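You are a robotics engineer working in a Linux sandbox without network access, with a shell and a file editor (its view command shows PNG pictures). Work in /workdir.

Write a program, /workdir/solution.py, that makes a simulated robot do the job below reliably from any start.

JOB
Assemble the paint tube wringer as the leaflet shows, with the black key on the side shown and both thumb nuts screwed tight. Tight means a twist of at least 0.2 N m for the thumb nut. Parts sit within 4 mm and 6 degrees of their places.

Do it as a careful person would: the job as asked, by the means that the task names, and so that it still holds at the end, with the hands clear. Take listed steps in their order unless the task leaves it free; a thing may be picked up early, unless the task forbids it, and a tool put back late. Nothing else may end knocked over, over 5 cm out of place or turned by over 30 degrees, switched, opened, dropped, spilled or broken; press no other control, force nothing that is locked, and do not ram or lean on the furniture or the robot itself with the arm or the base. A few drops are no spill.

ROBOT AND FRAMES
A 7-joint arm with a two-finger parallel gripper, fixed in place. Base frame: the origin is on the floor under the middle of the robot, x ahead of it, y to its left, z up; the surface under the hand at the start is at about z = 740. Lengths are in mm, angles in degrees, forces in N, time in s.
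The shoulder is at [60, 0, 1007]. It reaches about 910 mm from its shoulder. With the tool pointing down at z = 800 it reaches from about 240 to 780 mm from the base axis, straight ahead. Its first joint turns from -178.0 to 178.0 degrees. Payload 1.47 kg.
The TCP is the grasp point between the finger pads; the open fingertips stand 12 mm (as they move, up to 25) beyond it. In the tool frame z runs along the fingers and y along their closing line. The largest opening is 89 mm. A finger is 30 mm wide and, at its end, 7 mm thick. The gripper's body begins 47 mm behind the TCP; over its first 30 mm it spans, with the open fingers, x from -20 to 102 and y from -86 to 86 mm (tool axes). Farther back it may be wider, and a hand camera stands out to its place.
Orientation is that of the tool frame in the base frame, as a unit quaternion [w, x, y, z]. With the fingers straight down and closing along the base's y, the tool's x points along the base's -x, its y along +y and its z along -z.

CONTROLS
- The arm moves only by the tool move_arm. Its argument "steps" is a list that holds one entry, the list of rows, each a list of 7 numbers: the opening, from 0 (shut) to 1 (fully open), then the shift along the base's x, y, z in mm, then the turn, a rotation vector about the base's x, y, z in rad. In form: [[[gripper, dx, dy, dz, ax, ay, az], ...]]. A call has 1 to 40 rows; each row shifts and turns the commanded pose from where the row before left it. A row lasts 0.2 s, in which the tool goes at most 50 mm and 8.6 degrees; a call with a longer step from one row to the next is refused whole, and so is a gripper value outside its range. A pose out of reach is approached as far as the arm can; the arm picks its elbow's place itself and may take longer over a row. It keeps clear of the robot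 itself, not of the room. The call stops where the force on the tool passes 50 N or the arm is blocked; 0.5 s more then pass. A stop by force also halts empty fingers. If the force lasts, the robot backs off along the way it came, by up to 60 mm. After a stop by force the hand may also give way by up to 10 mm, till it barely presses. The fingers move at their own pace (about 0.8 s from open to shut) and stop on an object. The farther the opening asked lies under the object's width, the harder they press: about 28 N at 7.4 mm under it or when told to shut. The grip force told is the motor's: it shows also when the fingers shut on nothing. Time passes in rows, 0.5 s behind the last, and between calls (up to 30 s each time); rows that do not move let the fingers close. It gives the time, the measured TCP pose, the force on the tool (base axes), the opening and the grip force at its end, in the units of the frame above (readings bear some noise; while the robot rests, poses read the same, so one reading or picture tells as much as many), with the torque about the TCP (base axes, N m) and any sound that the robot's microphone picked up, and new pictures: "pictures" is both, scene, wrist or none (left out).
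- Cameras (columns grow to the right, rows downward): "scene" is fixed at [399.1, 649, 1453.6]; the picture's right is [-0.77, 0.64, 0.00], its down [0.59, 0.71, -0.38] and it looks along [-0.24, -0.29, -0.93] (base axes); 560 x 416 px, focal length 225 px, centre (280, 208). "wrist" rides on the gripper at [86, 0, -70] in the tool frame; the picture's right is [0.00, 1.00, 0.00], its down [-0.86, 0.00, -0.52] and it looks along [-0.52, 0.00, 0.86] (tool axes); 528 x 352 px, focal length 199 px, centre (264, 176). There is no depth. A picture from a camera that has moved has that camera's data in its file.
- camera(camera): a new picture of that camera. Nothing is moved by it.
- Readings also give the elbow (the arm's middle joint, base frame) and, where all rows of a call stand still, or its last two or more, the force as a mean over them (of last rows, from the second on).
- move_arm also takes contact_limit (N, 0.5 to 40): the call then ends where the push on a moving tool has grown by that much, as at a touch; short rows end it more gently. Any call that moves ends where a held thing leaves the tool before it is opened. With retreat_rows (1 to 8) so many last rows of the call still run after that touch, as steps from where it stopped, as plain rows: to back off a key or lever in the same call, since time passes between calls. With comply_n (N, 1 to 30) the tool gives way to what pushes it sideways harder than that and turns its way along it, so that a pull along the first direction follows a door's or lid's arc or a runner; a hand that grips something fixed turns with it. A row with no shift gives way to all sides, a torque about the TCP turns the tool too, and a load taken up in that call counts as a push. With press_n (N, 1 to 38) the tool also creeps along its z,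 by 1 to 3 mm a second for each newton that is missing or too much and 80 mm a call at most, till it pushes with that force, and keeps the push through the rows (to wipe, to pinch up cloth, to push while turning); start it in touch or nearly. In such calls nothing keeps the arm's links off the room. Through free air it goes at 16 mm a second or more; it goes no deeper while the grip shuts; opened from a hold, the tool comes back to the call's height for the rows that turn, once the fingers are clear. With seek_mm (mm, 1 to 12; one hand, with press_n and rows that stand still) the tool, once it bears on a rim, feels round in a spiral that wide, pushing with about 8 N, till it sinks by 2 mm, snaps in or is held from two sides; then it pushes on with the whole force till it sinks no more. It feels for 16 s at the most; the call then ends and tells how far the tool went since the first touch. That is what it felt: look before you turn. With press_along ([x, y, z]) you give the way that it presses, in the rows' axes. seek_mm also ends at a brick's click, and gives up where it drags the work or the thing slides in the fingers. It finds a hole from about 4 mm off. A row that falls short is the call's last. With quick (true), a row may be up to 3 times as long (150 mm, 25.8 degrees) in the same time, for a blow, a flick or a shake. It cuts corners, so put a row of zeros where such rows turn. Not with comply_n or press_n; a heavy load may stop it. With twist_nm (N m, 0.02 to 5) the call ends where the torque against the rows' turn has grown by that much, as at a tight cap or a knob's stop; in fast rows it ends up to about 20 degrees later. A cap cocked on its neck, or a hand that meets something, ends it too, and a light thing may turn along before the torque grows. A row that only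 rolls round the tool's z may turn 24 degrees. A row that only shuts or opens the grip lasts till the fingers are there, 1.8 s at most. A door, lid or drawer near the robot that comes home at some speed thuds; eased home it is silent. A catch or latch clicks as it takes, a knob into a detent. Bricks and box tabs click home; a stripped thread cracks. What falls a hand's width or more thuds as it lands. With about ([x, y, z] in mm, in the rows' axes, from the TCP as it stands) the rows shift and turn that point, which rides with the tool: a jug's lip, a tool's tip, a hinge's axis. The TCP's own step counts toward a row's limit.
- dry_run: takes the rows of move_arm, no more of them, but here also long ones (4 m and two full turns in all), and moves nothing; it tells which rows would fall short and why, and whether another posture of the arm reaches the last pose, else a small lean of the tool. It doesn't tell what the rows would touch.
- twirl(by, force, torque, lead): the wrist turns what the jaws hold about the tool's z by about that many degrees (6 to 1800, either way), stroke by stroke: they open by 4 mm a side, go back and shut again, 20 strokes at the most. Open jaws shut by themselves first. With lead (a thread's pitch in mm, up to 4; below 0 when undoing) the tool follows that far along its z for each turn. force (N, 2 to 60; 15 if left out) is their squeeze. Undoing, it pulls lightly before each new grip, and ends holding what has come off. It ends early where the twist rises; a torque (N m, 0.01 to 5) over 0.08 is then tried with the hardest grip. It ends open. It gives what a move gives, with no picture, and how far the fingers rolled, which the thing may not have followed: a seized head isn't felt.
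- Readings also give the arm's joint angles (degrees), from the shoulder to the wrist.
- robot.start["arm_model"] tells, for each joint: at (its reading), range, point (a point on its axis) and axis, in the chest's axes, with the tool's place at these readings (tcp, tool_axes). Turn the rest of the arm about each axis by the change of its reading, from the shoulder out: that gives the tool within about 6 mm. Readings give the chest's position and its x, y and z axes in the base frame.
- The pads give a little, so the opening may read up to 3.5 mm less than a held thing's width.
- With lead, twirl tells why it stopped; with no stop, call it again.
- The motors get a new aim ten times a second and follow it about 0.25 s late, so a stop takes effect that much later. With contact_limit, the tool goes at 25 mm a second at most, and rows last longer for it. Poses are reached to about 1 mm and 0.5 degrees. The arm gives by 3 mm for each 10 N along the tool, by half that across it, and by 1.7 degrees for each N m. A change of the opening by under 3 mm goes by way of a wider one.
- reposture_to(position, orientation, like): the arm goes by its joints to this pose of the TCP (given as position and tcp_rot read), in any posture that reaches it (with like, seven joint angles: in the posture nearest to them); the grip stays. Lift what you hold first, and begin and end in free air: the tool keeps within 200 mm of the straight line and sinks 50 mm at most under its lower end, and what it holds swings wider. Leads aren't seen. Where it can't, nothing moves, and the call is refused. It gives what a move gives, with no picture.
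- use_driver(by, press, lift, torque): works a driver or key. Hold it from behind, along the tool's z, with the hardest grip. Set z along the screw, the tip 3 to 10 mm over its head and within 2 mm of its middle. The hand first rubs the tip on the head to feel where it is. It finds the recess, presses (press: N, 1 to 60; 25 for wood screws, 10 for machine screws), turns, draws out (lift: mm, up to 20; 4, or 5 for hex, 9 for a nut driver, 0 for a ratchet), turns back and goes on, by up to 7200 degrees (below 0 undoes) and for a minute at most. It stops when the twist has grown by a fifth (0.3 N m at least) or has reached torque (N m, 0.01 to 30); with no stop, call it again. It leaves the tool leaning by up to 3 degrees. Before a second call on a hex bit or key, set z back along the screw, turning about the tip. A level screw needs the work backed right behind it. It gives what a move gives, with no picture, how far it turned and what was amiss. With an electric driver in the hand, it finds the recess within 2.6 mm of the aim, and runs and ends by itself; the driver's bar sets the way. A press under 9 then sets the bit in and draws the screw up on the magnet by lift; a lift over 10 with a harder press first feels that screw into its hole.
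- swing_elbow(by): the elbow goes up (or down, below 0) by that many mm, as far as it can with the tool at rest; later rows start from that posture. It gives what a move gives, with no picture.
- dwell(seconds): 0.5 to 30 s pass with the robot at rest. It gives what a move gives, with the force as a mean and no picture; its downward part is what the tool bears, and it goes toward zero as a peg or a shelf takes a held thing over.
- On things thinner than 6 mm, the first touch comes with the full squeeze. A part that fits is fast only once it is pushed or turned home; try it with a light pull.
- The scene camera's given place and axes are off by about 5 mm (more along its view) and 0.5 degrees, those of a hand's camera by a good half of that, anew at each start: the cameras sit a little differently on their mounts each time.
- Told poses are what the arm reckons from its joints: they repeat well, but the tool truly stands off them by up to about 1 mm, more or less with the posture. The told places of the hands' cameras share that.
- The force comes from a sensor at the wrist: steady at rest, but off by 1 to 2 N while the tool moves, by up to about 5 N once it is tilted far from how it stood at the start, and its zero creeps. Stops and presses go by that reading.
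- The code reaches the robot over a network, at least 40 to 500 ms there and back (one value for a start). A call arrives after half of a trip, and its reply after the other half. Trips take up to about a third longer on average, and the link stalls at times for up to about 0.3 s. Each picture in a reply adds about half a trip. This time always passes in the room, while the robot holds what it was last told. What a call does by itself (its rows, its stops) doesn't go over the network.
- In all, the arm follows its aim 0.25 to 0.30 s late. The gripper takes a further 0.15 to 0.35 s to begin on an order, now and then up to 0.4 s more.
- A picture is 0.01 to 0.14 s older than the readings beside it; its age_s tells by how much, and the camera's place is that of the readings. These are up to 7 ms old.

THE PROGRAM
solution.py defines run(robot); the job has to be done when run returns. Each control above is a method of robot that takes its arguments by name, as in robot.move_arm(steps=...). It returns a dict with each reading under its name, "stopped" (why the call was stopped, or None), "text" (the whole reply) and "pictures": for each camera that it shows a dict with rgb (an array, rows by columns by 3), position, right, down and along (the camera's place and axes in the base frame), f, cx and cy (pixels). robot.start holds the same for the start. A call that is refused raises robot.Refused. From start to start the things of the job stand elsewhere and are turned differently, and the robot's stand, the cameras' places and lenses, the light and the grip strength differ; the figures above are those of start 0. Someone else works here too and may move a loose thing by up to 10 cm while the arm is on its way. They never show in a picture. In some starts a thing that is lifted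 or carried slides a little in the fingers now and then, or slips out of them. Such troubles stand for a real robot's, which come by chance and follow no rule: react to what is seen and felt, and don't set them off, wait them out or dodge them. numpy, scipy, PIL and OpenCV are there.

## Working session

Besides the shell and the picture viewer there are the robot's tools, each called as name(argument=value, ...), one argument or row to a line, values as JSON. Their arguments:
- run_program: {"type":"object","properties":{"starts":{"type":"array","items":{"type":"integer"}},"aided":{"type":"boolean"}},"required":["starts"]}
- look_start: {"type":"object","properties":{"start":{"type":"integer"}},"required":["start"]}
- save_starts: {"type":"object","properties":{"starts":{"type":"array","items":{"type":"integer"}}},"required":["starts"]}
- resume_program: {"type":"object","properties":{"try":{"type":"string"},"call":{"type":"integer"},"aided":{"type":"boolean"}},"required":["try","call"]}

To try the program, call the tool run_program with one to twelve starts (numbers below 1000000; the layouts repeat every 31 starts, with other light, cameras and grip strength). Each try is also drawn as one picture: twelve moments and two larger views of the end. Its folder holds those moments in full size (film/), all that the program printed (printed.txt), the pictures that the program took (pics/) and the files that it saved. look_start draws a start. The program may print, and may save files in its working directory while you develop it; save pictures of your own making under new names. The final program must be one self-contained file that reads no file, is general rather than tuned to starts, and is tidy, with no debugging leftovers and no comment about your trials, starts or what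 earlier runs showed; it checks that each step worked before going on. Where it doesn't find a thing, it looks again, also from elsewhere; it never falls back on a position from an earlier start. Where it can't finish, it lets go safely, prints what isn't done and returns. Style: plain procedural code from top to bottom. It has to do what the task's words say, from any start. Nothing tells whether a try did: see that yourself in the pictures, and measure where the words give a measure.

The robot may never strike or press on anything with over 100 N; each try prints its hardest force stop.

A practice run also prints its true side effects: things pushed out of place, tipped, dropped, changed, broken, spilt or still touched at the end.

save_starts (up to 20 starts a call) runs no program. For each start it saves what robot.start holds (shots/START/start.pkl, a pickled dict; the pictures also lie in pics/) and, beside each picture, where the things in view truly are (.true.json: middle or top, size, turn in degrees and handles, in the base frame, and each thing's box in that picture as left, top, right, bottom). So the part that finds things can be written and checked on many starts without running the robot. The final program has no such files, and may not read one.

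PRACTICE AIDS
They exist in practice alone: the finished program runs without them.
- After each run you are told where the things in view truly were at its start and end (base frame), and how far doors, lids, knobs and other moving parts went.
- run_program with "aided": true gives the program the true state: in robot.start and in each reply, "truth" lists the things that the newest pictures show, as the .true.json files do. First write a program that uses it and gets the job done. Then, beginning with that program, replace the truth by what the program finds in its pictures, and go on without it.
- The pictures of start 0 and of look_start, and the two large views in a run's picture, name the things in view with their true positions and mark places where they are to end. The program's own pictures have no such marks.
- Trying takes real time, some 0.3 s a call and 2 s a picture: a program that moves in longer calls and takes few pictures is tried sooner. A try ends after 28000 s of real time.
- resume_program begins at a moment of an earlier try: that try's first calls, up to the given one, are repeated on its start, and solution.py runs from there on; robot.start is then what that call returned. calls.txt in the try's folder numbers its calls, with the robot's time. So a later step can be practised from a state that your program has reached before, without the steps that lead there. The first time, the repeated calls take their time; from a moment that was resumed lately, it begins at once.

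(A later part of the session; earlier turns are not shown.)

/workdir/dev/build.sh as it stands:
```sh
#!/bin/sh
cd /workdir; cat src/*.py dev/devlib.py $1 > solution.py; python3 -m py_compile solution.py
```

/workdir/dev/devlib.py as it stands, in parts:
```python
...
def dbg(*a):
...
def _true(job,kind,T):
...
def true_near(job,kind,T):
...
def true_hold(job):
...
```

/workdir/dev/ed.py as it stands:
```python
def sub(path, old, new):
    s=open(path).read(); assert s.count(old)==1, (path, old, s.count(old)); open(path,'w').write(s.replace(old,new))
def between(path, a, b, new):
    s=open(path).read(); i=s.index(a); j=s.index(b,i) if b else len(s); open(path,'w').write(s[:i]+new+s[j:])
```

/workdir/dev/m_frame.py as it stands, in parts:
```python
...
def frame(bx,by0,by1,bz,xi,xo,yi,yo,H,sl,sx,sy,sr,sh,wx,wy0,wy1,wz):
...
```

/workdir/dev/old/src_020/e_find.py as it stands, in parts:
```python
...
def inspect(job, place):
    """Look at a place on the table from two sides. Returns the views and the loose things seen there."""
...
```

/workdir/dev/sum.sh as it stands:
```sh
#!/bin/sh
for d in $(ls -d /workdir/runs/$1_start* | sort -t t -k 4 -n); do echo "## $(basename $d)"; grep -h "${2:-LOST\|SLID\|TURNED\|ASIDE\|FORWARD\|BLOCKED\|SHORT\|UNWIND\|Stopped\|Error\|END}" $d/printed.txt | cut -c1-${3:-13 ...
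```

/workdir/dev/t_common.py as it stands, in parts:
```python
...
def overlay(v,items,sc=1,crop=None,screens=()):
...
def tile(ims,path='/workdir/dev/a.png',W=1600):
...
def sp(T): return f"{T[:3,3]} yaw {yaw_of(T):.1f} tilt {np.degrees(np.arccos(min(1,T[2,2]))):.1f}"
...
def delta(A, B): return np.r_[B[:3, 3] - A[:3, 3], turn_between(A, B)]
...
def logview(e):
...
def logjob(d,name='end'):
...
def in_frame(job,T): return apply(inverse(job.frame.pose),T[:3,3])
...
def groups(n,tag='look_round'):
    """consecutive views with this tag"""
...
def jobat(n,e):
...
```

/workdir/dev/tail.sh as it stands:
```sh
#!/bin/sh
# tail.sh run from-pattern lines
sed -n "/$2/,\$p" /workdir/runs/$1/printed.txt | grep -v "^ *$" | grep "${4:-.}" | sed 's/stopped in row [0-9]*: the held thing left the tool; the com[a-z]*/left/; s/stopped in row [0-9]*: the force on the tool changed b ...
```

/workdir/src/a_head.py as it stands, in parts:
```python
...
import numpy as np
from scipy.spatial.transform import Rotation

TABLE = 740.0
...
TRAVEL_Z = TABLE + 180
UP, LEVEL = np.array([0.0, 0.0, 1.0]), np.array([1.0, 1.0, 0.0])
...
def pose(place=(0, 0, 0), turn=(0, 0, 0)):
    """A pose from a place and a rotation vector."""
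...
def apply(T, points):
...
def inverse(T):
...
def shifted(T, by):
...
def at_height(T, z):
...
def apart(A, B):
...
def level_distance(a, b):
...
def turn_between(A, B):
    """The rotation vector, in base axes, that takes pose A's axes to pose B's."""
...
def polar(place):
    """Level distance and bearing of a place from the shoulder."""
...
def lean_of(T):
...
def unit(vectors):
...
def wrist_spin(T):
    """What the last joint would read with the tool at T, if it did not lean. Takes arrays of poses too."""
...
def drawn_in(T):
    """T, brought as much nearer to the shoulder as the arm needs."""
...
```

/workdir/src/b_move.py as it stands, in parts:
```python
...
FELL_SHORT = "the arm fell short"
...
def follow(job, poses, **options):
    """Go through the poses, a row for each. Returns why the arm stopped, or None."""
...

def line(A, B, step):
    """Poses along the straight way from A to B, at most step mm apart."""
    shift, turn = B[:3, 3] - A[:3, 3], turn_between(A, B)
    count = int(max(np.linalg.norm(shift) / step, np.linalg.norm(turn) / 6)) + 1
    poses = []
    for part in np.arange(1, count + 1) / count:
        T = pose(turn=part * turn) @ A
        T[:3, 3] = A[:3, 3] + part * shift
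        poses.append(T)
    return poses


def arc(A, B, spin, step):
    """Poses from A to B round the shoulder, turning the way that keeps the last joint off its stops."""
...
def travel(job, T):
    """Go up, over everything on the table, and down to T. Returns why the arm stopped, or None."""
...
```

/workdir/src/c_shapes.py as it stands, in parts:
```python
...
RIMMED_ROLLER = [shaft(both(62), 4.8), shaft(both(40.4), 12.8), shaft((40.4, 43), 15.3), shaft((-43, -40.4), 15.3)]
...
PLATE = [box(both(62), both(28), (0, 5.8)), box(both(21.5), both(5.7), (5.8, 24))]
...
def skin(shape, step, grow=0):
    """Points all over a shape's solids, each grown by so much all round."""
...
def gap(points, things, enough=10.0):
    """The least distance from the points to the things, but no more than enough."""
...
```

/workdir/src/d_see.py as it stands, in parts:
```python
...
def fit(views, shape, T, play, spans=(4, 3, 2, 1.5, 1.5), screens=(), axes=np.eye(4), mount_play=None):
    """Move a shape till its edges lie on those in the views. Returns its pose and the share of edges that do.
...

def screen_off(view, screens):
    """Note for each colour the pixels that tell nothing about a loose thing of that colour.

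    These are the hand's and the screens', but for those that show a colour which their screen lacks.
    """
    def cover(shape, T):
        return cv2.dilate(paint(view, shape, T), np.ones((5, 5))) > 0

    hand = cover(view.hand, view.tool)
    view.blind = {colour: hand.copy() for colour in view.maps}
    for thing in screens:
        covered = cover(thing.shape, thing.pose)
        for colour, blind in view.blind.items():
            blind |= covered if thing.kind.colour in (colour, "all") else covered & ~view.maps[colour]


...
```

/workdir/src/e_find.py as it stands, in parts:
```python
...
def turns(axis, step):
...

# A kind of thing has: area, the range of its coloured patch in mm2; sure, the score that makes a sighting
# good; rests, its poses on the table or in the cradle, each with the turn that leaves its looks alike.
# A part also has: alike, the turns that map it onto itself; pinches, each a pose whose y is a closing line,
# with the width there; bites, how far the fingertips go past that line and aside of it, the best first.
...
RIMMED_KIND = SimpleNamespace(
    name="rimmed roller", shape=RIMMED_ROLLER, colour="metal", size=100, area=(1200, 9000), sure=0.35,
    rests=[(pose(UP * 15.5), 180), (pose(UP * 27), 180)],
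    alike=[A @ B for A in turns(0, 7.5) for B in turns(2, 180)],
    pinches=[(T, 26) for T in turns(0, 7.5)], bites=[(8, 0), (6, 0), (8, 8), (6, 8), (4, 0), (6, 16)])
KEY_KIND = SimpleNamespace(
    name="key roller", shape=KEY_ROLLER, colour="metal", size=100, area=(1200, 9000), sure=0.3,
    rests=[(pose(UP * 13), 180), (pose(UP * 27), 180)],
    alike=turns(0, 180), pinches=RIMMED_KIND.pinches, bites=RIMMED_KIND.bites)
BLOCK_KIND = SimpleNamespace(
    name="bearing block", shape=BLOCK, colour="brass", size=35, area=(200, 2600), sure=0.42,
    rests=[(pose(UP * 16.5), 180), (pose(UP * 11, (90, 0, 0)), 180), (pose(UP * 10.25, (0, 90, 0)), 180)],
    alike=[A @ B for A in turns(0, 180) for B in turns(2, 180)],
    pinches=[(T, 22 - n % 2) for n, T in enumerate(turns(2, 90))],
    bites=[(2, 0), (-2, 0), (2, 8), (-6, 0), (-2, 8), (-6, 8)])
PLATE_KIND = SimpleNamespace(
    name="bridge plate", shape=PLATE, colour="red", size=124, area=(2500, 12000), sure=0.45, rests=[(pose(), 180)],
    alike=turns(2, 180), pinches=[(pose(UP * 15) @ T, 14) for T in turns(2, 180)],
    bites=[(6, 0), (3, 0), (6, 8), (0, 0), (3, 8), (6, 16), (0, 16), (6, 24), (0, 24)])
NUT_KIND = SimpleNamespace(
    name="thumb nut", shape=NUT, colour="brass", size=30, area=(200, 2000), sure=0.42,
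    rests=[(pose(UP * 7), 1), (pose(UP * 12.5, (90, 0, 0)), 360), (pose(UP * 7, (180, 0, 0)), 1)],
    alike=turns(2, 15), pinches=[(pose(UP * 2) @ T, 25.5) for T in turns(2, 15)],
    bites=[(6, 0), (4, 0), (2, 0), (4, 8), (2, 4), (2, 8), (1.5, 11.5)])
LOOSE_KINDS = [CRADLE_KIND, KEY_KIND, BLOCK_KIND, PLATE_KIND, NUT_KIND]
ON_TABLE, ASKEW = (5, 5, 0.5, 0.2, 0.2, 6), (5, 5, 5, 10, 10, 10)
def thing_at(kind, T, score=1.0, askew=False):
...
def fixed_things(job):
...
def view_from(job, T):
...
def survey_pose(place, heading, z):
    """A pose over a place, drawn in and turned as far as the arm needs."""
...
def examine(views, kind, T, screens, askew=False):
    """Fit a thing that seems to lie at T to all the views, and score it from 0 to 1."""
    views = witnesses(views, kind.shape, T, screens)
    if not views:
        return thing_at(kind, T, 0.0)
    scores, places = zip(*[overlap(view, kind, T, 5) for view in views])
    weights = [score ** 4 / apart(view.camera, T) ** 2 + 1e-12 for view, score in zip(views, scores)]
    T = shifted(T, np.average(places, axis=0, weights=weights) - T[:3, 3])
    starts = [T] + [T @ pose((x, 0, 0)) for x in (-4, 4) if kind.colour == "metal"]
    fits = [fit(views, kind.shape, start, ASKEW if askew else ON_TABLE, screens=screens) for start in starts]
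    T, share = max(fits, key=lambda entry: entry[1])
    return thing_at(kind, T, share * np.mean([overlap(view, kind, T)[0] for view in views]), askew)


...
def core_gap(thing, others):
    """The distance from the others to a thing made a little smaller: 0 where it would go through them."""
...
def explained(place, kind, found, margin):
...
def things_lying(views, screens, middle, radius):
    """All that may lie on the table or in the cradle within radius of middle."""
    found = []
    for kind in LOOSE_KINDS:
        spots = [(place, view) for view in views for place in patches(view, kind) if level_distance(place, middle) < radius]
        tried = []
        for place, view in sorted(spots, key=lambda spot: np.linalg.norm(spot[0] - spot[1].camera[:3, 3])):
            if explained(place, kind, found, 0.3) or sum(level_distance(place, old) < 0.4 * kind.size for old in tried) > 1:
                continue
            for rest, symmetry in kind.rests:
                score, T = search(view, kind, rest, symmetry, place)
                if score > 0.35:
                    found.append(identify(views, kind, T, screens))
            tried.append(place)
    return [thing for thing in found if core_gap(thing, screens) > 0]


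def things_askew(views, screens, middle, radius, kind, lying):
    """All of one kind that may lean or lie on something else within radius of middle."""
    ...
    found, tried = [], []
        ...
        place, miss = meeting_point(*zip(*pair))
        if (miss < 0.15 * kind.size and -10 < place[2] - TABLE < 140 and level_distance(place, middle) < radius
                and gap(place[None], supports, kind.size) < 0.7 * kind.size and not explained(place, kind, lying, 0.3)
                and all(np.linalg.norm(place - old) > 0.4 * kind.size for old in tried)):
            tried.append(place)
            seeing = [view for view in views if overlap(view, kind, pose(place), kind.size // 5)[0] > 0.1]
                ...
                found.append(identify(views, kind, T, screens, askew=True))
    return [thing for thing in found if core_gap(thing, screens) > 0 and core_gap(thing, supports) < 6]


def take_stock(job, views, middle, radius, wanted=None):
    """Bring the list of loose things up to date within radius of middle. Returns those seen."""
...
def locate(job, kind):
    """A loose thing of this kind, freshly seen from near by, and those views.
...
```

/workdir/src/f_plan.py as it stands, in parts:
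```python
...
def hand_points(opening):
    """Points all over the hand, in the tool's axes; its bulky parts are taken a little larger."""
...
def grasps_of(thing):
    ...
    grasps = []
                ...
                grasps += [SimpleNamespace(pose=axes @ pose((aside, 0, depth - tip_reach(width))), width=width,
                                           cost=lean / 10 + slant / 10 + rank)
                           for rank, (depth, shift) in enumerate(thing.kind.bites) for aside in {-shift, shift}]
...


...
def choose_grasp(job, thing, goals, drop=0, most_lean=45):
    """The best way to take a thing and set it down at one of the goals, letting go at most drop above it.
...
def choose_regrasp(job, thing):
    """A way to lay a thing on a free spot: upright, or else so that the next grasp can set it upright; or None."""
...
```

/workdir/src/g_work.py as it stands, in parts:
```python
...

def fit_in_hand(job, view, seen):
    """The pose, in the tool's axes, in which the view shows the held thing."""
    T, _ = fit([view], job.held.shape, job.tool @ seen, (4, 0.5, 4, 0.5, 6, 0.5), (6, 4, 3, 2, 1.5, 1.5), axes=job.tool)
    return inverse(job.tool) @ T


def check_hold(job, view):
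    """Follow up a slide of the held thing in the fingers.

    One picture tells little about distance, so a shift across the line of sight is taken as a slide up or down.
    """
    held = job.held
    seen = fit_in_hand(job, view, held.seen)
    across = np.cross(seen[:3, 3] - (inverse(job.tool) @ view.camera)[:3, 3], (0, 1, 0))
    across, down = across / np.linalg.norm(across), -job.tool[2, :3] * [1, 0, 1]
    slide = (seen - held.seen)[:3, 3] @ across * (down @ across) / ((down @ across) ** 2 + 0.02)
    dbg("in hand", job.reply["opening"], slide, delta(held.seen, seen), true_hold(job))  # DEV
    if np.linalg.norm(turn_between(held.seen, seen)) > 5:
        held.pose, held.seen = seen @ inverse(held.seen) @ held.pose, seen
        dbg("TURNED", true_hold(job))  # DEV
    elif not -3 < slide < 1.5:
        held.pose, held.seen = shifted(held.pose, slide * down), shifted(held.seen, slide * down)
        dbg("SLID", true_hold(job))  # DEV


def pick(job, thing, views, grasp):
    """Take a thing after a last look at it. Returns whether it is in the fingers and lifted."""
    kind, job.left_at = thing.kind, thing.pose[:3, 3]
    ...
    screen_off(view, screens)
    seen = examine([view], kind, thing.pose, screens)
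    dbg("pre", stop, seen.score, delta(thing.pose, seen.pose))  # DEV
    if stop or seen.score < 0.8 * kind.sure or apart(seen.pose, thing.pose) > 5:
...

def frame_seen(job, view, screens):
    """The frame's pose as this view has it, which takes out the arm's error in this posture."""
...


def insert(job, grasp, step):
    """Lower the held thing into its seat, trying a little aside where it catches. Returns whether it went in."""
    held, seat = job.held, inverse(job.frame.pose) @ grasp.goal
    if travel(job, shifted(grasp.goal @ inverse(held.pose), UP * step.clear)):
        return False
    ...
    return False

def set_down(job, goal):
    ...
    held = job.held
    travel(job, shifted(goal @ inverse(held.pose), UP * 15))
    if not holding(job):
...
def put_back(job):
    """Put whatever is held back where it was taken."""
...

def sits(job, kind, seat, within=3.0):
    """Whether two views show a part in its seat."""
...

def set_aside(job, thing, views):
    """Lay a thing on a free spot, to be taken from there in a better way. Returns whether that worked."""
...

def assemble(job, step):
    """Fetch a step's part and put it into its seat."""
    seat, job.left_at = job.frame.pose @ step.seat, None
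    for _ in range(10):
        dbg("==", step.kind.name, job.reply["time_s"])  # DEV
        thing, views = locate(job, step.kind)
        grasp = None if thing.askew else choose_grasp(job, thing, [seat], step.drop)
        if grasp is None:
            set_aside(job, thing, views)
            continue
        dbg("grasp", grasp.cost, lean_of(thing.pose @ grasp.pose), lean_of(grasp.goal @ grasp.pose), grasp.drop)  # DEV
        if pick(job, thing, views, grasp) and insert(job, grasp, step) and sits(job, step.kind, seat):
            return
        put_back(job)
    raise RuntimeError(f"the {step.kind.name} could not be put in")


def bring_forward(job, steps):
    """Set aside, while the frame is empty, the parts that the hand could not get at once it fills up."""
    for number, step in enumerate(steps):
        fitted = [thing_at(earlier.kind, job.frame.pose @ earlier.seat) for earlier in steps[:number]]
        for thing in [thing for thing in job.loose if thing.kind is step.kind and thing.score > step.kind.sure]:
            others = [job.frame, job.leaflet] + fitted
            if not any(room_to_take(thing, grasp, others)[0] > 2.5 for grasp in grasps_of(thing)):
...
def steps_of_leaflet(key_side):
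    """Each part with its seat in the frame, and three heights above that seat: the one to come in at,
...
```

```bash
cd /workdir && python3 - <<'E'
exec(open('dev/ed.py').read())
# best_fit
sub('src/d_see.py','''def screen_off(view, screens):''','''def best_fit(views, shape, starts, *settings, **options):
    """The best of the fits from several starting poses."""
    return max((fit(views, shape, T, *settings, **options) for T in starts), key=lambda entry: entry[1])


def screen_off(view, screens):''')
sub('src/e_find.py','''    fits = [fit(views, kind.shape, start, ASKEW if askew else ON_TABLE, screens=screens) for start in starts]
    T, share = max(fits, key=lambda entry: entry[1])
''','''    T, share = best_fit(views, kind.shape, starts, ASKEW if askew else ON_TABLE, screens=screens)
''')
sub('src/e_find.py','bites=[(8, 0), (6, 0), (8, 8), (6, 8), (4, 0), (6, 16)])','bites=[(8, 0), (6, 0), (8, 8), (6, 8), (4, 0), (6, 16), (6, 24)])')
sub('src/e_find.py','''    pinches=[(T, 22 - n % 2) for n, T in enumerate(turns(2, 90))],
''','''    pinches=[(T, 22 - n % 2) for n, T in enumerate(turns(2, 90))] + [(T, 33) for T in END_TO_END],
''')
sub('src/e_find.py','''pinches=[(pose(UP * 2) @ T, 25.5) for T in turns(2, 15)],
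''','''pinches=[(pose(UP * 2) @ T, 25.5) for T in turns(2, 15)] + [(T, 14) for T in END_TO_END],
''')
sub('src/e_find.py','''

# A kind of thing has''','''

END_TO_END = [pose(turn=(90, 0, 0)), pose(turn=(-90, 0, 0))]

# A kind of thing has''')
between('src/g_work.py','def fit_in_hand','def pick(','''def fit_in_hand(job, view, seen):
    """The pose, in the tool's axes, in which the view shows the held thing."""
    slides = [(0, 0), (-3, 0), (3, 0), (0, 3), (-4, 4), (4, 4)] if job.held.kind.size > 50 else [(0, 0)]
    starts = [job.tool @ shifted(seen, (x, 0, z)) for x, z in slides]
    T, _ = best_fit([view], job.held.shape, starts, (4, 0.5, 4, 0.5, 6, 0.5), (5, 4, 3, 2, 1.5, 1.5), axes=job.tool)
    return inverse(job.tool) @ T


def check_hold(job, view):
    """Follow up a slide of the held thing in the fingers.

    One picture tells little of a small thing's distance, so its shift across the line of sight is taken as up or down.
    """
    held = job.held
    seen = fit_in_hand(job, view, held.seen)
    across, down = unit(np.cross(seen[:3, 3] - (inverse(job.tool) @ view.camera)[:3, 3], (0, 1, 0))), -job.tool[2, :3] * [1, 0, 1]
    slide = (seen - held.seen)[:3, 3] @ across * (down @ across) / ((down @ across) ** 2 + 0.02)
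    dbg("in hand", job.reply["opening"], slide, delta(held.seen, seen), true_hold(job))  # DEV
    if np.linalg.norm(turn_between(held.seen, seen)) > 5 or (held.kind.size > 50 and apart(seen, held.seen) > 1.5):
        held.pose, held.seen = seen @ inverse(held.seen) @ held.pose, seen
        dbg("TURNED", true_hold(job))  # DEV
    elif held.kind.size < 50 and not -3 < slide < 1.5:
        held.pose, held.seen = shifted(held.pose, slide * down), shifted(held.seen, slide * down)
        dbg("SLID", true_hold(job))  # DEV


''')
sub('src/g_work.py','''    seen = examine([view], kind, thing.pose, screens)
''','''    seen = thing if thing.askew else examine([view], kind, thing.pose, screens)
''')
sub('src/g_work.py','''def frame_seen(job''','''def carry(job, T):
    """Take the held thing to T, just high enough over all that is on the way. Returns why the arm stopped, or None."""
    points = np.vstack([hand_points(job.held.width), apply(job.held.pose, skin(job.held.shape, 4))])
    way, heights = [job.aim] + arc(job.aim, T, job.reply["joint angles"][6], 25), []
    for P in way:
        placed, height = apply(at_height(P, TRAVEL_Z + 30), points), TRAVEL_Z + 30
        for _ in range(5):
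            spare = max(min(gap(placed, fixed_things(job) + job.loose, 150) - 14, placed[:, 2].min() - TABLE - 50), 0)
            placed, height = placed - spare * UP, height - spare
        heights.append(height)
    heights = maximum_filter1d([max(heights[0], job.aim[2, 3]), *heights[1:-1], max(heights[-1], T[2, 3])], 3)
    way = [job.aim] + [drawn_in(at_height(P, height)) for P, height in zip(way, heights)] + [T]
    dbg("carry", (heights - TABLE).round())  # DEV
    stop = follow(job, [P for A, B in zip(way, way[1:]) for P in line(A, B, 30, 8)])
    return travel(job, T) if stop == FELL_SHORT else stop


def frame_seen(job''')
sub('src/g_work.py','if travel(job, shifted(grasp.goal @ inverse(held.pose), UP * step.clear)):','if carry(job, shifted(grasp.goal @ inverse(held.pose), UP * step.clear)):')
sub('src/g_work.py','    travel(job, shifted(goal @ inverse(held.pose), UP * 15))','    carry(job, shifted(goal @ inverse(held.pose), UP * 15))')
sub('src/a_head.py','from scipy.spatial','from scipy.ndimage import maximum_filter1d\nfrom scipy.spatial')
sub('src/b_move.py','''def line(A, B, step):
    """Poses along the straight way from A to B, at most step mm apart."""''','''def line(A, B, step, turn_step=6):
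    """Poses along the straight way from A to B, at most step mm and turn_step degrees apart."""''')
sub('src/b_move.py','np.linalg.norm(turn) / 6))','np.linalg.norm(turn) / turn_step))')
between('src/g_work.py','def sits(','def set_aside','''def inspect(job, kind, seat, within=3.0):
    """Look at a seat from two sides. Returns the part that shows in or near it, or None, and the views.

    A part that is not well in its seat counts as askew.
    """
    place = seat[:3, 3]
    poses = [survey_pose(place, polar(place)[1] + aside, TRAVEL_Z) for aside in (-130, 130)]
    poses.sort(key=lambda T: abs(wrist_spin(T) - job.reply["joint angles"][6]))
    views = [view_from(job, T) for T in poses]
    starts = [seat] + [seat @ pose((x, 0, 1)) for x in (-4, 4) if kind.colour == "metal"]
    T, share = best_fit(views, kind.shape, starts, (3, 3, 3, 1, 3, 3), screens=[job.frame] + job.fitted)
    dbg("sits", share, delta(seat, T), true_near(job, kind, seat))  # DEV
    askew = apart(T, seat) > within or np.linalg.norm(turn_between(seat, T)) > 5
    return thing_at(kind, T, share, askew) if share > 0.45 else None, views


''')
between('src/g_work.py','def assemble','def bring_forward','''def assemble(job, step):
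    """Fetch a step's part and put it into its seat."""
    seat, job.left_at, thing = job.frame.pose @ step.seat, None, None
    for _ in range(14):
        dbg("==", step.kind.name, job.reply["time_s"])  # DEV
        if thing is None:
            thing, views = locate(job, step.kind)
        grasp = None if thing.askew else choose_grasp(job, thing, [seat], step.drop)
        if grasp is None:
            set_aside(job, thing, views)
        elif pick(job, thing, views, grasp):
            dbg("grasp", grasp.cost, lean_of(thing.pose @ grasp.pose), lean_of(grasp.goal @ grasp.pose), grasp.drop)  # DEV
            insert(job, grasp, step)
            put_back(job)
        thing = None
        if job.left_at is not None and level_distance(job.left_at, seat[:3, 3]) < 30:
            thing, views = inspect(job, step.kind, grasp.goal if grasp else seat)
            if thing is not None and not thing.askew:
                return
    raise RuntimeError(f"the {step.kind.name} could not be put in")


''')
E
grep -n "sits" src/*.py
```

```text
src/e_find.py:94:    """See the frame from all round, to learn its place and how the camera truly sits. Returns the views."""
src/g_work.py:159:    dbg("sits", share, delta(seat, T), true_near(job, kind, seat))  # DEV
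src/g_work.py:244:    """Screw down the nut that sits on a stud. The fingers work across the plate, clear of its rib."""
src/g_work.py:255:        if tight and sits(job, NUT_KIND, seat, 2.0):
```

```bash
cd /workdir && python3 - <<'E'
exec(open('dev/ed.py').read())
sub('src/g_work.py','grasp.goal if grasp else seat','seat')
sub('src/g_work.py','''        if tight and sits(job, NUT_KIND, seat, 2.0):
''','''        nut, _ = inspect(job, NUT_KIND, seat, 2.0)
        if tight and nut is not None and not nut.askew:
''')
E
cat > dev/t38.py <<'E'
exec(open('/workdir/dev/t_common.py').read())
steps=steps_of_leaflet(1); res={}
for d in sorted(glob.glob('/workdir/runs/022_start*/log.pkl')):
    n=d.split('/')[-2]
    for g in groups(n,'sits'):
        g=g[:2]; job=jobat(n,g[0]); k=len(job.fitted); V=[logview(e) for e in g]
        for j,lab in ((k,'full'),(k+1,'empty')):
            if j>6: continue
            s=steps[j]; seat=job.frame.pose@s.seat; fitted=job.fitted+([thing_at(steps[k].kind,job.frame.pose@steps[k].seat)] if j>k else [])
            if j==k and k>4 and any(t['name']=='thumb nut' and abs(t['centre'][2]-853)<2 and level_distance(np.array(t['centre']),seat[:3,3])<5 for t in g[0]['truth']): seat=shifted(seat,-6.5*UP)
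            starts=[seat]+[seat@pose((x,0,1)) for x in (-4,4) if s.kind.colour=='metal']
            T,share=best_fit(V,s.kind.shape,starts,(3,3,3,1,3,3),screens=[job.frame]+fitted)
            res.setdefault((s.kind.name,lab),[]).append((share,apart(T,seat)))
    job=logjob(n); V=[logview(e) for e in groups(n,'calibrate')[0]]; seat=job.frame.pose@steps[0].seat
    for a,b in ((0,2),(1,5),(3,5)):
        T,share=best_fit([V[a],V[b]],RIMMED_ROLLER,[seat@pose((x,0,0)) for x in (-4,0,4)],(3,3,3,1,3,3),screens=[job.frame]); res.setdefault(('rimmed roller','empty'),[]).append((share,apart(T,seat)))
for k,v in sorted(res.items()):
    v=np.array(v); print(k,len(v),np.percentile(v[:,0],[0,10,50,90,100]).round(2),np.percentile(v[:,1],[0,50,90,100]).round(1))
E
(OMP_NUM_THREADS=1 timeout 560 python3 dev/t38.py > dev/o1.txt 2>&1 &); OMP_NUM_THREADS=1 timeout 550 python3 dev/t30.py 300; cat dev/o1.txt
```

```text
rimmed roller 1 / 300 37 [(15, -91, 0, 490)]
key roller 3 / 300 34 [(-83, 57, 0, 566), (-98, 46, 0, 724), (-103, -21, 0, 666)]
bearing block 5 / 300 16 [(-43, 102, 0, 775), (-104, 68, 2, 746), (-15, 60, 2, 704), (-4, 63, 0, 704), (-73, 77, 1, 741)]
bridge plate 15 / 300 6 [(-149, 142, 0, 842), (-107, 81, 0, 739), (-165, 86, 0, 730), (19, 147, 0, 751), (-122, 138, 0, 735), (-135, 125, 0, 746), (-127, 89, 0, 785), (-142, 118, 0, 774), (-167, 86, 0, 776), (130, 131, 0, 741), (62, 132, 0, 753), (-160, 47, 0, 756), (-152, 68, 0, 773), (-158, 141, 0, 749)]
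thumb nut 4 / 300 83 [(24, 57, 2, 690), (-20, 79, 0, 748), (14, -86, 1, 579), (-5, 67, 1, 708)]
('bearing block', 'empty') 23 [0.33 0.38 0.45 0.52 0.6 ] [0.4 2.1 3.2 3.5]
('bearing block', 'full') 22 [0.78 0.84 0.9  0.95 0.95] [0.3 1.  1.3 1.6]
('bridge plate', 'empty') 11 [0.27 0.34 0.37 0.45 0.47] [0.4 3.5 6.2 6.5]
('bridge plate', 'full') 11 [0.65 0.73 0.75 0.81 0.84] [0.1 0.9 1.2 1.3]
('key roller', 'empty') 12 [0.33 0.34 0.43 0.53 0.54] [1.5 4.4 5.7 5.7]
('key roller', 'full') 12 [0.68 0.72 0.8  0.88 0.88] [0.4 1.2 1.5 1.7]
('rimmed roller', 'empty') 36 [0.14 0.19 0.33 0.41 0.53] [1.1 4.3 5.4 5.8]
('rimmed roller', 'full') 12 [0.68 0.76 0.83 0.88 0.9 ] [0.9 1.2 1.4 1.9]
('thumb nut', 'empty') 33 [0.1  0.16 0.24 0.3  0.35] [0.5 1.4 1.9 2.1]
('thumb nut', 'full') 44 [0.71 0.76 0.85 0.92 0.95] [0.1 0.5 1.  1.7]
```

```bash
cd /workdir && cat > dev/t39.py <<'E'
exec(open('/workdir/dev/t_common.py').read())
ims=[]
for n in ('022_start17','022_start21'):
    G=[g for g in groups(n,'sits') if len(g[0]['fitted'])==4][0]
    job=jobat(n,G[0])
    for e in G:
        v=logview(e); T,_=fit([v],PLATE,job.frame.pose@pose(UP*100),(2,2,2,1,1,2)); ims.append(overlay(v,[(PLATE,T)],2,10))
tile(ims,W=1400)
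E
python3 dev/t39.py
```

```text
(no output)
```

View /workdir/dev/a.png

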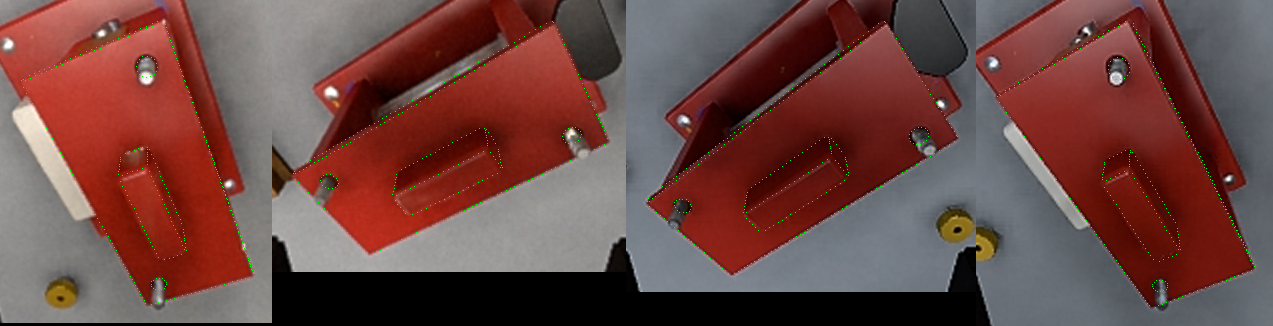

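```bash
cd /workdir && python3 - <<'E'
exec(open('dev/ed.py').read())
sub('src/e_find.py','''pinches=[(pose(UP * 15) @ T, 14) for T in turns(2, 180)],''','''pinches=[(pose(UP * 15) @ T, 14 + 30 * (n % 2)) for n, T in enumerate(turns(2, 90))],''')
sub('src/f_plan.py','cost=lean / 10 + slant / 10 + rank)','cost=(lean + slant + width) / 10 + rank)')
sub('src/e_find.py','''                and gap(place[None], supports, kind.size) < 0.7 * kind.size and not explained(place, kind, lying, 0.3)
                and all(np.linalg.norm(place - old) > 0.4 * kind.size for old in tried)):
''','''                and not explained(place, kind, lying, 0.25) and all(np.linalg.norm(place - old) > 0.4 * kind.size for old in tried)):
''')
sub('src/e_find.py','''    return [thing for thing in found if core_gap(thing, screens) > 0 and core_gap(thing, supports) < 6]
''','''    return [thing for thing in found
            if core_gap(thing, screens) > 0 and thing.score > kind.sure + 0.15 * (core_gap(thing, supports) > 6)]
''')
sub('src/g_work.py','def inspect(job, kind, seat, within=3.0):','def inspect(job, kind, seat, least_share=0.5, within=3.0):')
sub('src/g_work.py','if share > 0.45 else None, views','if share > least_share else None, views')
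sub('src/g_work.py','inspect(job, NUT_KIND, seat, 2.0)','inspect(job, NUT_KIND, seat, within=2.0)')
between('src/g_work.py','def assemble','def bring_forward','''def assemble(job, step):
    """Fetch a step's part and put it into its seat."""
    seat, job.left_at, thing = job.frame.pose @ step.seat, None, None
    for _ in range(14):
        dbg("==", step.kind.name, job.reply["time_s"])  # DEV
        if thing is None:
            thing, views = locate(job, step.kind)
        grasp = None if thing.askew else choose_grasp(job, thing, [seat], step.drop)
        dbg("grasp", *(() if grasp is None else (grasp.cost, lean_of(thing.pose @ grasp.pose), lean_of(grasp.goal @ grasp.pose), grasp.drop)))  # DEV
        if grasp is None:
            set_aside(job, thing, views)
        went_in = grasp is not None and pick(job, thing, views, grasp) and insert(job, grasp, step)
        put_back(job)
        thing = None
        if job.left_at is not None and level_distance(job.left_at, seat[:3, 3]) < 30:
            thing, views = inspect(job, step.kind, seat, 0.5 if went_in else 0.65)
            if thing is not None and not thing.askew:
                return
    raise RuntimeError(f"the {step.kind.name} could not be put in")


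''')
E
cat dev/t21.py; sh dev/tail.sh 026_start13 "saved s4" 8 stock
```

```text
exec(open('/workdir/dev/t_common.py').read())
for n in sys.argv[1:]:
    print('##',n)
    order=[RIMMED_KIND,KEY_KIND,BLOCK_KIND,BLOCK_KIND,PLATE_KIND,NUT_KIND,NUT_KIND]
    for g in groups(n):
        g=g[-2:]; job=jobat(n,g[-1]); V=[logview(e) for e in g]; kind=order[len(job.fitted)]
        job.reply['truth']=g[0]['truth']+g[1]['truth']
        mid=np.mean([v.tool[:3,3] for v in V],axis=0)
        t0=time.time(); print(kind.name[:3],end=' '); take_stock(job,V,mid,170,kind); 
        if time.time()-t0>3: print('     took %.1f'%(time.time()-t0))
 stock bri 0.89 (267 -140 -0 t0); thu 0.87 (179 -104 7 t0);
 stock bri 0.44 (206 -74 0 t0) ERR8/t17;
 stock bri 0.52 (208 -76 0 t0) ERR9/t17;
 stock bri 0.44 (208 -75 0 t0) ERR8/t16; thu 0.37 (185 -105 12 t90) ERR6/t16;
 stock thu 0.84 (61 91 7 t0); bri 0.35 (210 -78 -0 t0) ERR9/t16;
 stock
 stock
 stock
```

```bash
cd /workdir && cat > dev/t40.py <<'E'
exec(open('/workdir/dev/t_common.py').read())
import io,contextlib
order=[RIMMED_KIND,KEY_KIND,BLOCK_KIND,BLOCK_KIND,PLATE_KIND,NUT_KIND,NUT_KIND]
ok=0; T0=time.time(); N=0; sc={}
for n in sys.argv[1:]:
    for gi,G in enumerate(groups(n)):
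      for g in [G[i:i+3] for i in range(0,len(G),3)][:2]:
        job=jobat(n,g[-1]); V=[logview(e) for e in g]; kind=order[len(job.fitted)]
        job.reply['truth']=sum([e['truth'] for e in g],[])
        mid=np.mean([v.tool[:3,3] for v in V],axis=0)
        seats=[t.pose[:3,3] for t in job.fitted]
        tr=[t for t in job.reply['truth'] if t['name']==kind.name and level_distance(np.array(t['centre']),mid)<100 and all(np.linalg.norm(np.array(t['centre'])-s)>8 for s in seats) and t['centre'][2]>700]
        t0=time.time(); f=io.StringIO()
        with contextlib.redirect_stdout(f): seen=take_stock(job,V,mid,170,kind)
        got=[t for t in seen if t.kind is kind and t.score>kind.sure and level_distance(t.pose[:3,3],mid)<130]
        N+=1; bad=bool(tr) and not got
        for t in got:
            r=_true(job,kind,t.pose); err=np.linalg.norm(r[1]) if r else 99
            bad|=t.askew or (abs(err-13)>3 if kind is KEY_KIND else err>3); sc.setdefault(kind.name,[]).append(t.score)
        if bad: print(n,gi,kind.name[:3],'%.0fs'%(time.time()-t0),[(in_frame(job,pose(t['centre'])).round().tolist(),t['tilt']) for t in tr[:1]],f.getvalue().strip()[:150],flush=True)
print(N,round(time.time()-T0),{k:np.percentile(v,[0,10,50]).round(2).tolist() for k,v in sc.items()})
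E
export OMP_NUM_THREADS=1; (timeout 1500 python3 dev/t40.py 022_start1[6-9] 022_start16 022_start17 022_start19 022_start20 022_start21 022_start22 022_start23 022_start24 022_start25 022_start26 > dev/o1.txt 2>&1 &); cd runs; L="026_start13 026_start2 026_start0 026_start30 026_start5 026_start12"; cd ..; pkill -f t40.py; (timeout 1500 python3 dev/t40.py 022_start16 022_start17 022_start19 022_start20 022_start21 022_start22 022_start23 022_start24 022_start25 022_start26 > dev/o1.txt 2>&1 &);  timeout 570 python3 dev/t40.py $L > dev/o2.txt 2>&1; cat dev/o1.txt dev/o2.txt
```

```text
80 470 {'rimmed roller': [0.57, 0.65, 0.7], 'key roller': [0.5, 0.56, 0.65], 'bearing block': [0.6, 0.71, 0.76], 'bridge plate': [0.78, 0.82, 0.85], 'thumb nut': [0.69, 0.79, 0.85]}
026_start13 13 bri 6s [([209.0, -74.0, 20.0], 17)] stock bri* 0.87 (207 -75 8 t17) ERR1/t17;
026_start13 13 bri 6s [([209.0, -74.0, 20.0], 17)] stock bri* 0.86 (207 -76 8 t16) ERR1/t17;
026_start13 14 bri 7s [([210.0, -73.0, 19.0], 16)] stock bri* 0.86 (208 -74 8 t17) ERR1/t16; thu 0.37 (185 -105 12 t90) ERR6/t16;
026_start2 2 rim 13s [] stock bri 0.90 (172 -15 -0 t0); thu 0.88 (126 87 7 t0); bea 0.81 (19 98 16 t0); rim 0.47 (-88 -55 27 t0) ERR9/t61;
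026_start2 2 rim 24s [([-90.0, -60.0, 20.0], 61)] stock key 0.71 (-169 -91 27 t45) ERR13/t135; rim* 0.67 (-90 -60 20 t170) ERR0/t61; cra 0.50 (-167 -129 1 t0);
026_start0 1 rim 13s [([-239.0, -87.0, 27.0], 9)] stock rim* 0.64 (-239 -85 27 t119) ERR2/t9; key 0.56 (-228 -53 27 t0) ERR14/t0; cra 0.39 (-238 -90 1 t0);
026_start0 7 bea 5s [([210.0, -60.0, 22.0], 0)] stock thu 0.90 (71 119 7 t0); thu 0.82 (129 -175 7 t0); bri 0.77 (186 -50 -0 t0); bea* 0.47 (211 -58 23 t0) ERR2/t0;
026_start0 10 bri 6s [] stock thu 0.86 (71 119 7 t0); bri* 0.85 (28 144 23 t138) ERR2/t139;
026_start0 10 bri 6s [([26.0, 150.0, 14.0], 139)] stock thu 0.82 (71 118 7 t0); bri* 0.86 (29 144 22 t139) ERR2/t139;
026_start30 1 rim 21s [([23.0, 38.0, 28.0], 18)] stock thu 0.90 (112 -98 7 t0); bri 0.87 (176 36 -0 t0); rim* 0.74 (24 37 28 t141) ERR1/t18;
026_start30 11 bri 6s [([134.0, 27.0, 16.0], 4)] stock thu 0.88 (111 -98 7 t0); bri* 0.88 (134 27 4 t4) ERR0/t4;
026_start5 1 rim 45s [([-104.0, -23.0, 16.0], 162)] stock thu 0.87 (73 77 7 t0); bea 0.70 (14 67 16 t0); key* 0.66 (-241 50 27 t176) ERR15/t0; rim* 0.59 (-104 -25 16 t4) ERR1/t162; cra 0.50 (-227 14 1 t
026_start5 11 thu 4s [([114.0, -68.0, 7.0], 0)] stock thu 0.79 (113 -69 7 t0); thu* 0.50 (50 -17 124 t179) ERR5/t0;
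```

```bash
cd /workdir && python3 - <<'E'
exec(open('dev/ed.py').read())
between('src/e_find.py','PLATE_KIND = ','NUT_KIND = ','''PLATE_KIND = SimpleNamespace(
    name="bridge plate", shape=PLATE, colour="red", size=124, area=(2500, 12000), sure=0.45,
    rests=[(pose(), 180), (pose(UP * 14, (30, 0, 0)), 360)], alike=turns(2, 180),
    pinches=[(pose(UP * 15) @ T, 14 + 30 * (n % 2)) for n, T in enumerate(turns(2, 90))]
    + [(pose((0, y, 2.9)) @ T, 6) for y in (22, -22) for T in END_TO_END],
    bites=[(6, 0), (3, 0), (6, 8), (0, 0), (3, 8), (6, 16), (0, 16), (6, 24), (0, 24)])
''')
E
cat > dev/t41.py <<'E'
exec(open('/workdir/dev/t_common.py').read())
job=logjob('026_start0'); 
for t in job.loose: print(t.kind.name,in_frame(job,t.pose).round(),round(t.score,2),polar(t.pose[:3,3]))
th=[t for t in job.loose if t.kind is PLATE_KIND][0]
t0=time.time(); g=choose_regrasp(job,th); print(g and (g.cost,g.width,lean_of(th.pose@g.pose),lean_of(g.goal@g.pose),g.drop,sp(g.goal)),time.time()-t0)
job.loose.remove(th); rng=np.random.default_rng(0)
for i in range(14):
    x,y=rng.uniform(130,260),rng.uniform(-150,50)
    T=job.frame.pose@pose((x,y,0),UP*rng.uniform(0,360))@pose(UP*22.7,(139,0,0)); th=thing_at(PLATE_KIND,T)
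    t0=time.time(); g=choose_regrasp(job,th); print(round(polar(T[:3,3])[0]),g and (round(g.cost),g.width,round(lean_of(th.pose@g.pose)),round(lean_of(g.goal@g.pose)),g.drop),round(time.time()-t0))
E
OMP_NUM_THREADS=1 timeout 500 python3 dev/t41.py
```

```text
bridge plate [ 28. 144.  22.] 0.89 (np.float64(654.0946874555857), np.float64(39.66769301863591))
thumb nut [ 71. 118.   7.] 0.79 (np.float64(633.7503265855945), np.float64(35.5791322896931))
thumb nut [ 129. -175.    7.] 0.88 (np.float64(369.51051985506535), np.float64(19.064897325133607))
cradle [-244.  -97.    1.] 0.58 (np.float64(460.6938473605533), np.float64(72.31053432099579))
None 1.7287218570709229
479 (12, 6, 49, 60, np.float64(3.0)) 2
545 None 2
558 None 2
593 (14, 6, 51, 61, np.float64(6.0)) 1
456 (12, 6, 49, 60, np.float64(3.0)) 2
561 None 2
486 (13, 6, 49, 60, np.float64(4.0)) 2
523 (20, 6, 49, 60, np.float64(2.0)) 3
497 (17, 6, 51, 61, np.float64(7.0)) 1
573 (12, 6, 49, 60, np.float64(3.0)) 2
503 (12, 6, 49, 60, np.float64(3.0)) 2
529 (17, 6, 51, 61, np.float64(7.0)) 1
581 None 1
516 (14, 6, 51, 61, np.float64(6.0)) 1
```

```bash
cd /workdir && sh dev/build.sh dev/stress.py
```

```text
(no output)
```

run_program(
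  starts=[34],
  aided=true,
)

```text
start 34: the program ran to its end; ended at 1240 s after 461 calls; force stops 0; side effects: none; picture: runs/027_start34/film.png
truly, at the start (base frame, mm): rimmed roller middle [81.0, 478.0, 767.0], turned -57.0 degrees; key roller middle [152.0, 508.0, 767.0], turned -57.0 degrees; bearing block middle [560.0, 281.0, 756.0], turned -101.0 degrees; bearing block middle [341.0, 594.0, 756.0], turned 76.0 degrees; bridge plate middle [415.0, 213.0, 752.0], turned 168.0 degrees; thumb nut middle [467.0, 483.0, 747.0], turned 163.0 degrees; thumb nut middle [197.0, 339.0, 747.0], turned 138.0 degrees
truly, at the end (base frame, mm): rimmed roller middle [333.0, 441.0, 775.0], turned -45.0 degrees; key roller middle [344.0, 432.0, 801.0], turned -45.0 degrees; bearing block middle [299.0, 476.0, 822.0], turned -45.0 degrees; bridge plate middle [333.0, 441.0, 852.0], turned 135.0 degrees; thumb nut middle [358.0, 393.0, 853.0], turned 153.0 degrees; thumb nut middle [311.0, 488.0, 853.0], turned 95.0 degrees; roller cradle middle [112.0, 498.0, 754.0], turned -57.0 degrees; leaflet middle [510.0, 671.0, 873.0], turned -48.0 degrees; lake canvas middle [15.0, 745.0, 751.0], turned 45.0 degrees; mountain canvas middle [73.0, 803.0, 751.0], turned -135.0 degrees; cloud canvas middle [-43.0, 687.0, 751.0], turned -45.0 degrees
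                                                                                                                                                                                                                                                                                                                                                                                                                                                                                                                                                                                                                                                                                                                                                                                                                                                                                                                                                                                                                                                                                                                                                                                                                                                                                                                                                                                                                                                                                                                                                                                                                                                                                                                                                                                                                                                                                                                                                                                                                                                                                                                                                                                                                                                                                                                                                                                                                                                                                                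                                                           
END fitted 7 t 1239.7 real 1286 cpu 229
```

```bash
cd /workdir && sh dev/sum.sh 027 "carry\|LOST\|TURNED\|ASIDE\|sits\|BLOCK" 150 | sed 's/\. */ /g'
```

```text
## 027_start34
   carry [ 91 91 82 85 85 85 127 140 143 152 154 161 161 ]
   LOST 0 0 None [-41 68 -17 65 153 5 ] 156 0
   ASIDE 4 94 23 05 0 0 0 0 [-200 60 15 5]
   carry [127 127 120 110 88 86 84 ]
   carry [ 83 83 83 126 154 160 164 165 165 165 165 ]
   sits 0 66 [-0 32  1 02  2 01 -0 01 -0 13 -0 53] TRUE [-1 2 -0 1 ] {'yaw': -45 0, 'tilt': 22}
   LOST 0 0 None [-189 13  -79 36   90 79] 364 7
   carry [ 91 105 134 134 144 151 159 159 159 157 ]
   sits 0 66 [ 0 61  0 52  1 52  0 02  0 25 -0 24] TRUE [ 9 8 -9 1 ] {'yaw': -45 0, 'tilt': 5}
   carry [ 89 89 89 93 105 110 145 154 172 172 ]
   sits 0 7 [-0 12  0 09 -0 01 -0 09  0 54 -0 03] TRUE [0 3 0 2 0 5] {'yaw': 135 0, 'tilt': 0}
   carry [ 90 90 90 90 90 90 98 140 153 154 154 154 171 172 172 ]
   LOST 0 0 None [104 57  47 38 139 97] 581 7
   carry [100 144 154 154 154 154 172 173 173 ]
   sits 0 75 [ 0 46  0 21  0 63 -0 13 -0 19 -0 25] TRUE [ 0 2 -0 3  0 5] {'yaw': -45 0, 'tilt': 0}
   TURNED TRUE [ 0 4  0 3 -0 8] {'tilt': 0}
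   carry [ 97 97 97 97 127 175 182 182 182 181 181 181 181 ]
   sits 0 61 [ 0 59 -0 33 -0 2   0 48 -0 01 -0 2 ] TRUE [ 0 8 -1 -0 ] {'yaw': 135 0, 'tilt': 0}
   carry [ 90 100 137 146 157 160 163 163 ]
   LOST 0 0 None [ 56 44  63 37 145 41] 746 9
   carry [115 144 148 154 162 163 163 ]
   sits 0 74 [ 0 05 -0 13 -0 24 -0 11 -0 53 -0 01] TRUE [ 0 3 -0 7 -0 5] {'yaw': 177 0, 'tilt': 0}
   sits 0 73 [ 0 09  0 17  0 31 -0 11 -0 06 -0 ] TRUE [ 0 3 -0 7 -0 ] {'yaw': 153 0, 'tilt': 0}
   LOST 0 0 None [ -25 19 -167 85   75 94] 982 9
   LOST 0 0 None [ -26 63 -167 67   75 66] 1031 2
   carry [ 79 79 79 80 131 145 151 163 163 163 ]
   sits 0 66 [ 0 65  0 09  0 51  0 06 -0 21  0 ] TRUE [ 0 2 -0 3 -0 5] {'yaw': 117 0, 'tilt': 0}
   sits 0 73 [ 0 45 -0 01  1 05  0 03  0 06 -0 ] TRUE [ 0 2 -0 3  0 ] {'yaw': 95 0, 'tilt': 0}
```

```bash
cd /workdir && python3 - <<'E'
exec(open('dev/ed.py').read())
sub('src/g_work.py','least_share=0.5','least_share=0.45')
sub('src/g_work.py','0.5 if went_in','0.45 if went_in')
sub('src/g_work.py','''    dbg("carry", (heights - TABLE).round())  # DEV
''','')
E
sh dev/build.sh dev/stress.py
```

```text
(no output)
```

run_program(
  starts=[38,39,40,41,42,45,46,47,48,49,50,51],
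  aided=true,
)

```text
start 38: the program ran to its end; ended at 1299 s after 543 calls; force stops 0; side effects: none; picture: runs/028_start38/film.png
truly, at the start (base frame, mm): rimmed roller middle [198.0, 656.0, 767.0], turned -5.0 degrees; key roller middle [218.0, 730.0, 767.0], turned -5.0 degrees; bearing block middle [402.0, 363.0, 756.0], turned -133.0 degrees; bearing block middle [431.0, 588.0, 756.0], turned 57.0 degrees; bridge plate middle [496.0, 382.0, 752.0], turned -50.0 degrees; thumb nut middle [183.0, 521.0, 747.0], turned -67.0 degrees; thumb nut middle [410.0, 273.0, 747.0], turned 175.0 degrees
truly, at the end (base frame, mm): rimmed roller middle [334.0, 512.0, 775.0], turned -45.0 degrees; key roller middle [342.0, 503.0, 801.0], turned -45.0 degrees; bridge plate middle [334.0, 512.0, 852.0], turned -45.0 degrees; thumb nut middle [358.0, 464.0, 853.0], turned -131.0 degrees; thumb nut middle [311.0, 559.0, 853.0], turned 172.0 degrees; roller cradle middle [202.0, 695.0, 754.0], turned -5.0 degrees; leaflet middle [569.0, 667.0, 873.0], turned -40.0 degrees; lake canvas middle [15.0, 816.0, 751.0], turned 45.0 degrees; mountain canvas middle [73.0, 874.0, 751.0], turned -135.0 degrees; cloud canvas middle [-43.0, 758.0, 751.0], turned -45.0 degrees
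                                                                                                                                                                                                                                                                                                                                                                                                                                                                                                                                                                                                                                                                                                                                                                                                                                                                                                                                                                                                                                                                                                                                                                                                                                                                                                                                                                                                                                                                                                                                                                                                                                                                                                                                                                                                                                                                                                                                                                                                                                                                                                                                                                                                                                                                                                                                                                                                                                                                                                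                                                           
END fitted 7 t 1298.4 real 1978 cpu 193

start 39: the program ran to its end; ended at 1409 s after 494 calls; force stops 0; side effects: none; picture: runs/028_start39/film.png
truly, at the start (base frame, mm): rimmed roller middle [204.0, 578.0, 767.0], turned -27.0 degrees; key roller middle [250.0, 640.0, 767.0], turned -27.0 degrees; bearing block middle [563.0, 306.0, 756.0], turned -23.0 degrees; bearing block middle [392.0, 283.0, 756.0], turned 91.0 degrees; bridge plate middle [563.0, 450.0, 752.0], turned -130.0 degrees; thumb nut middle [497.0, 634.0, 747.0], turned 34.0 degrees; thumb nut middle [287.0, 348.0, 747.0], turned -96.0 degrees; roller cradle middle [221.0, 612.0, 754.0], turned -27.0 degrees
truly, at the end (base frame, mm): rimmed roller middle [405.0, 512.0, 775.0], turned -45.0 degrees; key roller middle [414.0, 503.0, 801.0], turned -45.0 degrees; bearing block middle [370.0, 546.0, 822.0], turned 135.0 degrees; bearing block middle [441.0, 476.0, 822.0], turned 135.0 degrees; bridge plate middle [508.0, 548.0, 754.0], turned -43.0 degrees; thumb nut middle [497.0, 634.0, 747.0], turned 34.0 degrees; thumb nut middle [287.0, 348.0, 747.0], turned -96.0 degrees; roller cradle middle [221.0, 612.0, 754.0], turned -27.0 degrees; leaflet middle [579.0, 759.0, 873.0], turned -44.0 degrees
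                                                                                                                                                                                                                                                                                                                                                                                                                                                                                                                                                                                                                                                                                                                                                                                                                                                                                                                                                                                                                                                                                                                                                                                                                                                                                                                                                                                                                                                                                                                                                                                                                                                                                                                                                                                                                                                                                                                                                                                                                                                                                                                                                                                                                                                                                                                                                                                                                                                                                                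                                                           
END fitted 4 t 1409.3 real 2264 cpu 419

start 40: the program ran to its end; ended at 1564 s after 334 calls; force stops 0; side effects: none; picture: runs/028_start40/film.png
truly, at the start (base frame, mm): rimmed roller middle [220.0, 565.0, 767.0], turned -16.0 degrees; key roller middle [253.0, 635.0, 767.0], turned -16.0 degrees; bearing block middle [337.0, 405.0, 756.0], turned 109.0 degrees; bearing block middle [547.0, 639.0, 756.0], turned 5.0 degrees; bridge plate middle [516.0, 241.0, 752.0], turned -44.0 degrees; thumb nut middle [502.0, 605.0, 747.0], turned -121.0 degrees; thumb nut middle [471.0, 362.0, 747.0], turned -51.0 degrees; roller cradle middle [230.0, 602.0, 754.0], turned -16.0 degrees
truly, at the end (base frame, mm): rimmed roller middle [440.0, 548.0, 775.0], turned -45.0 degrees; key roller middle [304.0, 601.0, 753.0], turned -106.0 degrees; bearing block middle [337.0, 405.0, 756.0], turned 109.0 degrees; bearing block middle [547.0, 639.0, 756.0], turned 5.0 degrees; bridge plate middle [516.0, 241.0, 752.0], turned -44.0 degrees; thumb nut middle [483.0, 624.0, 747.0], turned -170.0 degrees; thumb nut middle [471.0, 362.0, 747.0], turned -51.0 degrees; roller cradle middle [219.0, 606.0, 754.0], turned -20.0 degrees; leaflet middle [609.0, 801.0, 873.0], turned -54.0 degrees
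                                                                                                                                                                                                                                                                                                                                                                                                                                                                                                                                                                                                                                                                                                                                                                                                                                                                                                                                                                                                                                                                                                                                                                                                                                                                                                                                                                                                                                                                                                                                                                                                                                                                                                                                                                                                                                                                                                                                                                                                                                                                                                                                                                                                                                                                                                                                                                                                                                                                                                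                                                          
END fitted 1 t 1563.8 real 3087 cpu 1057

start 41: the program ran to its end; ended at 1355 s after 524 calls; force stops 0; side effects: none; picture: runs/028_start41/film.png
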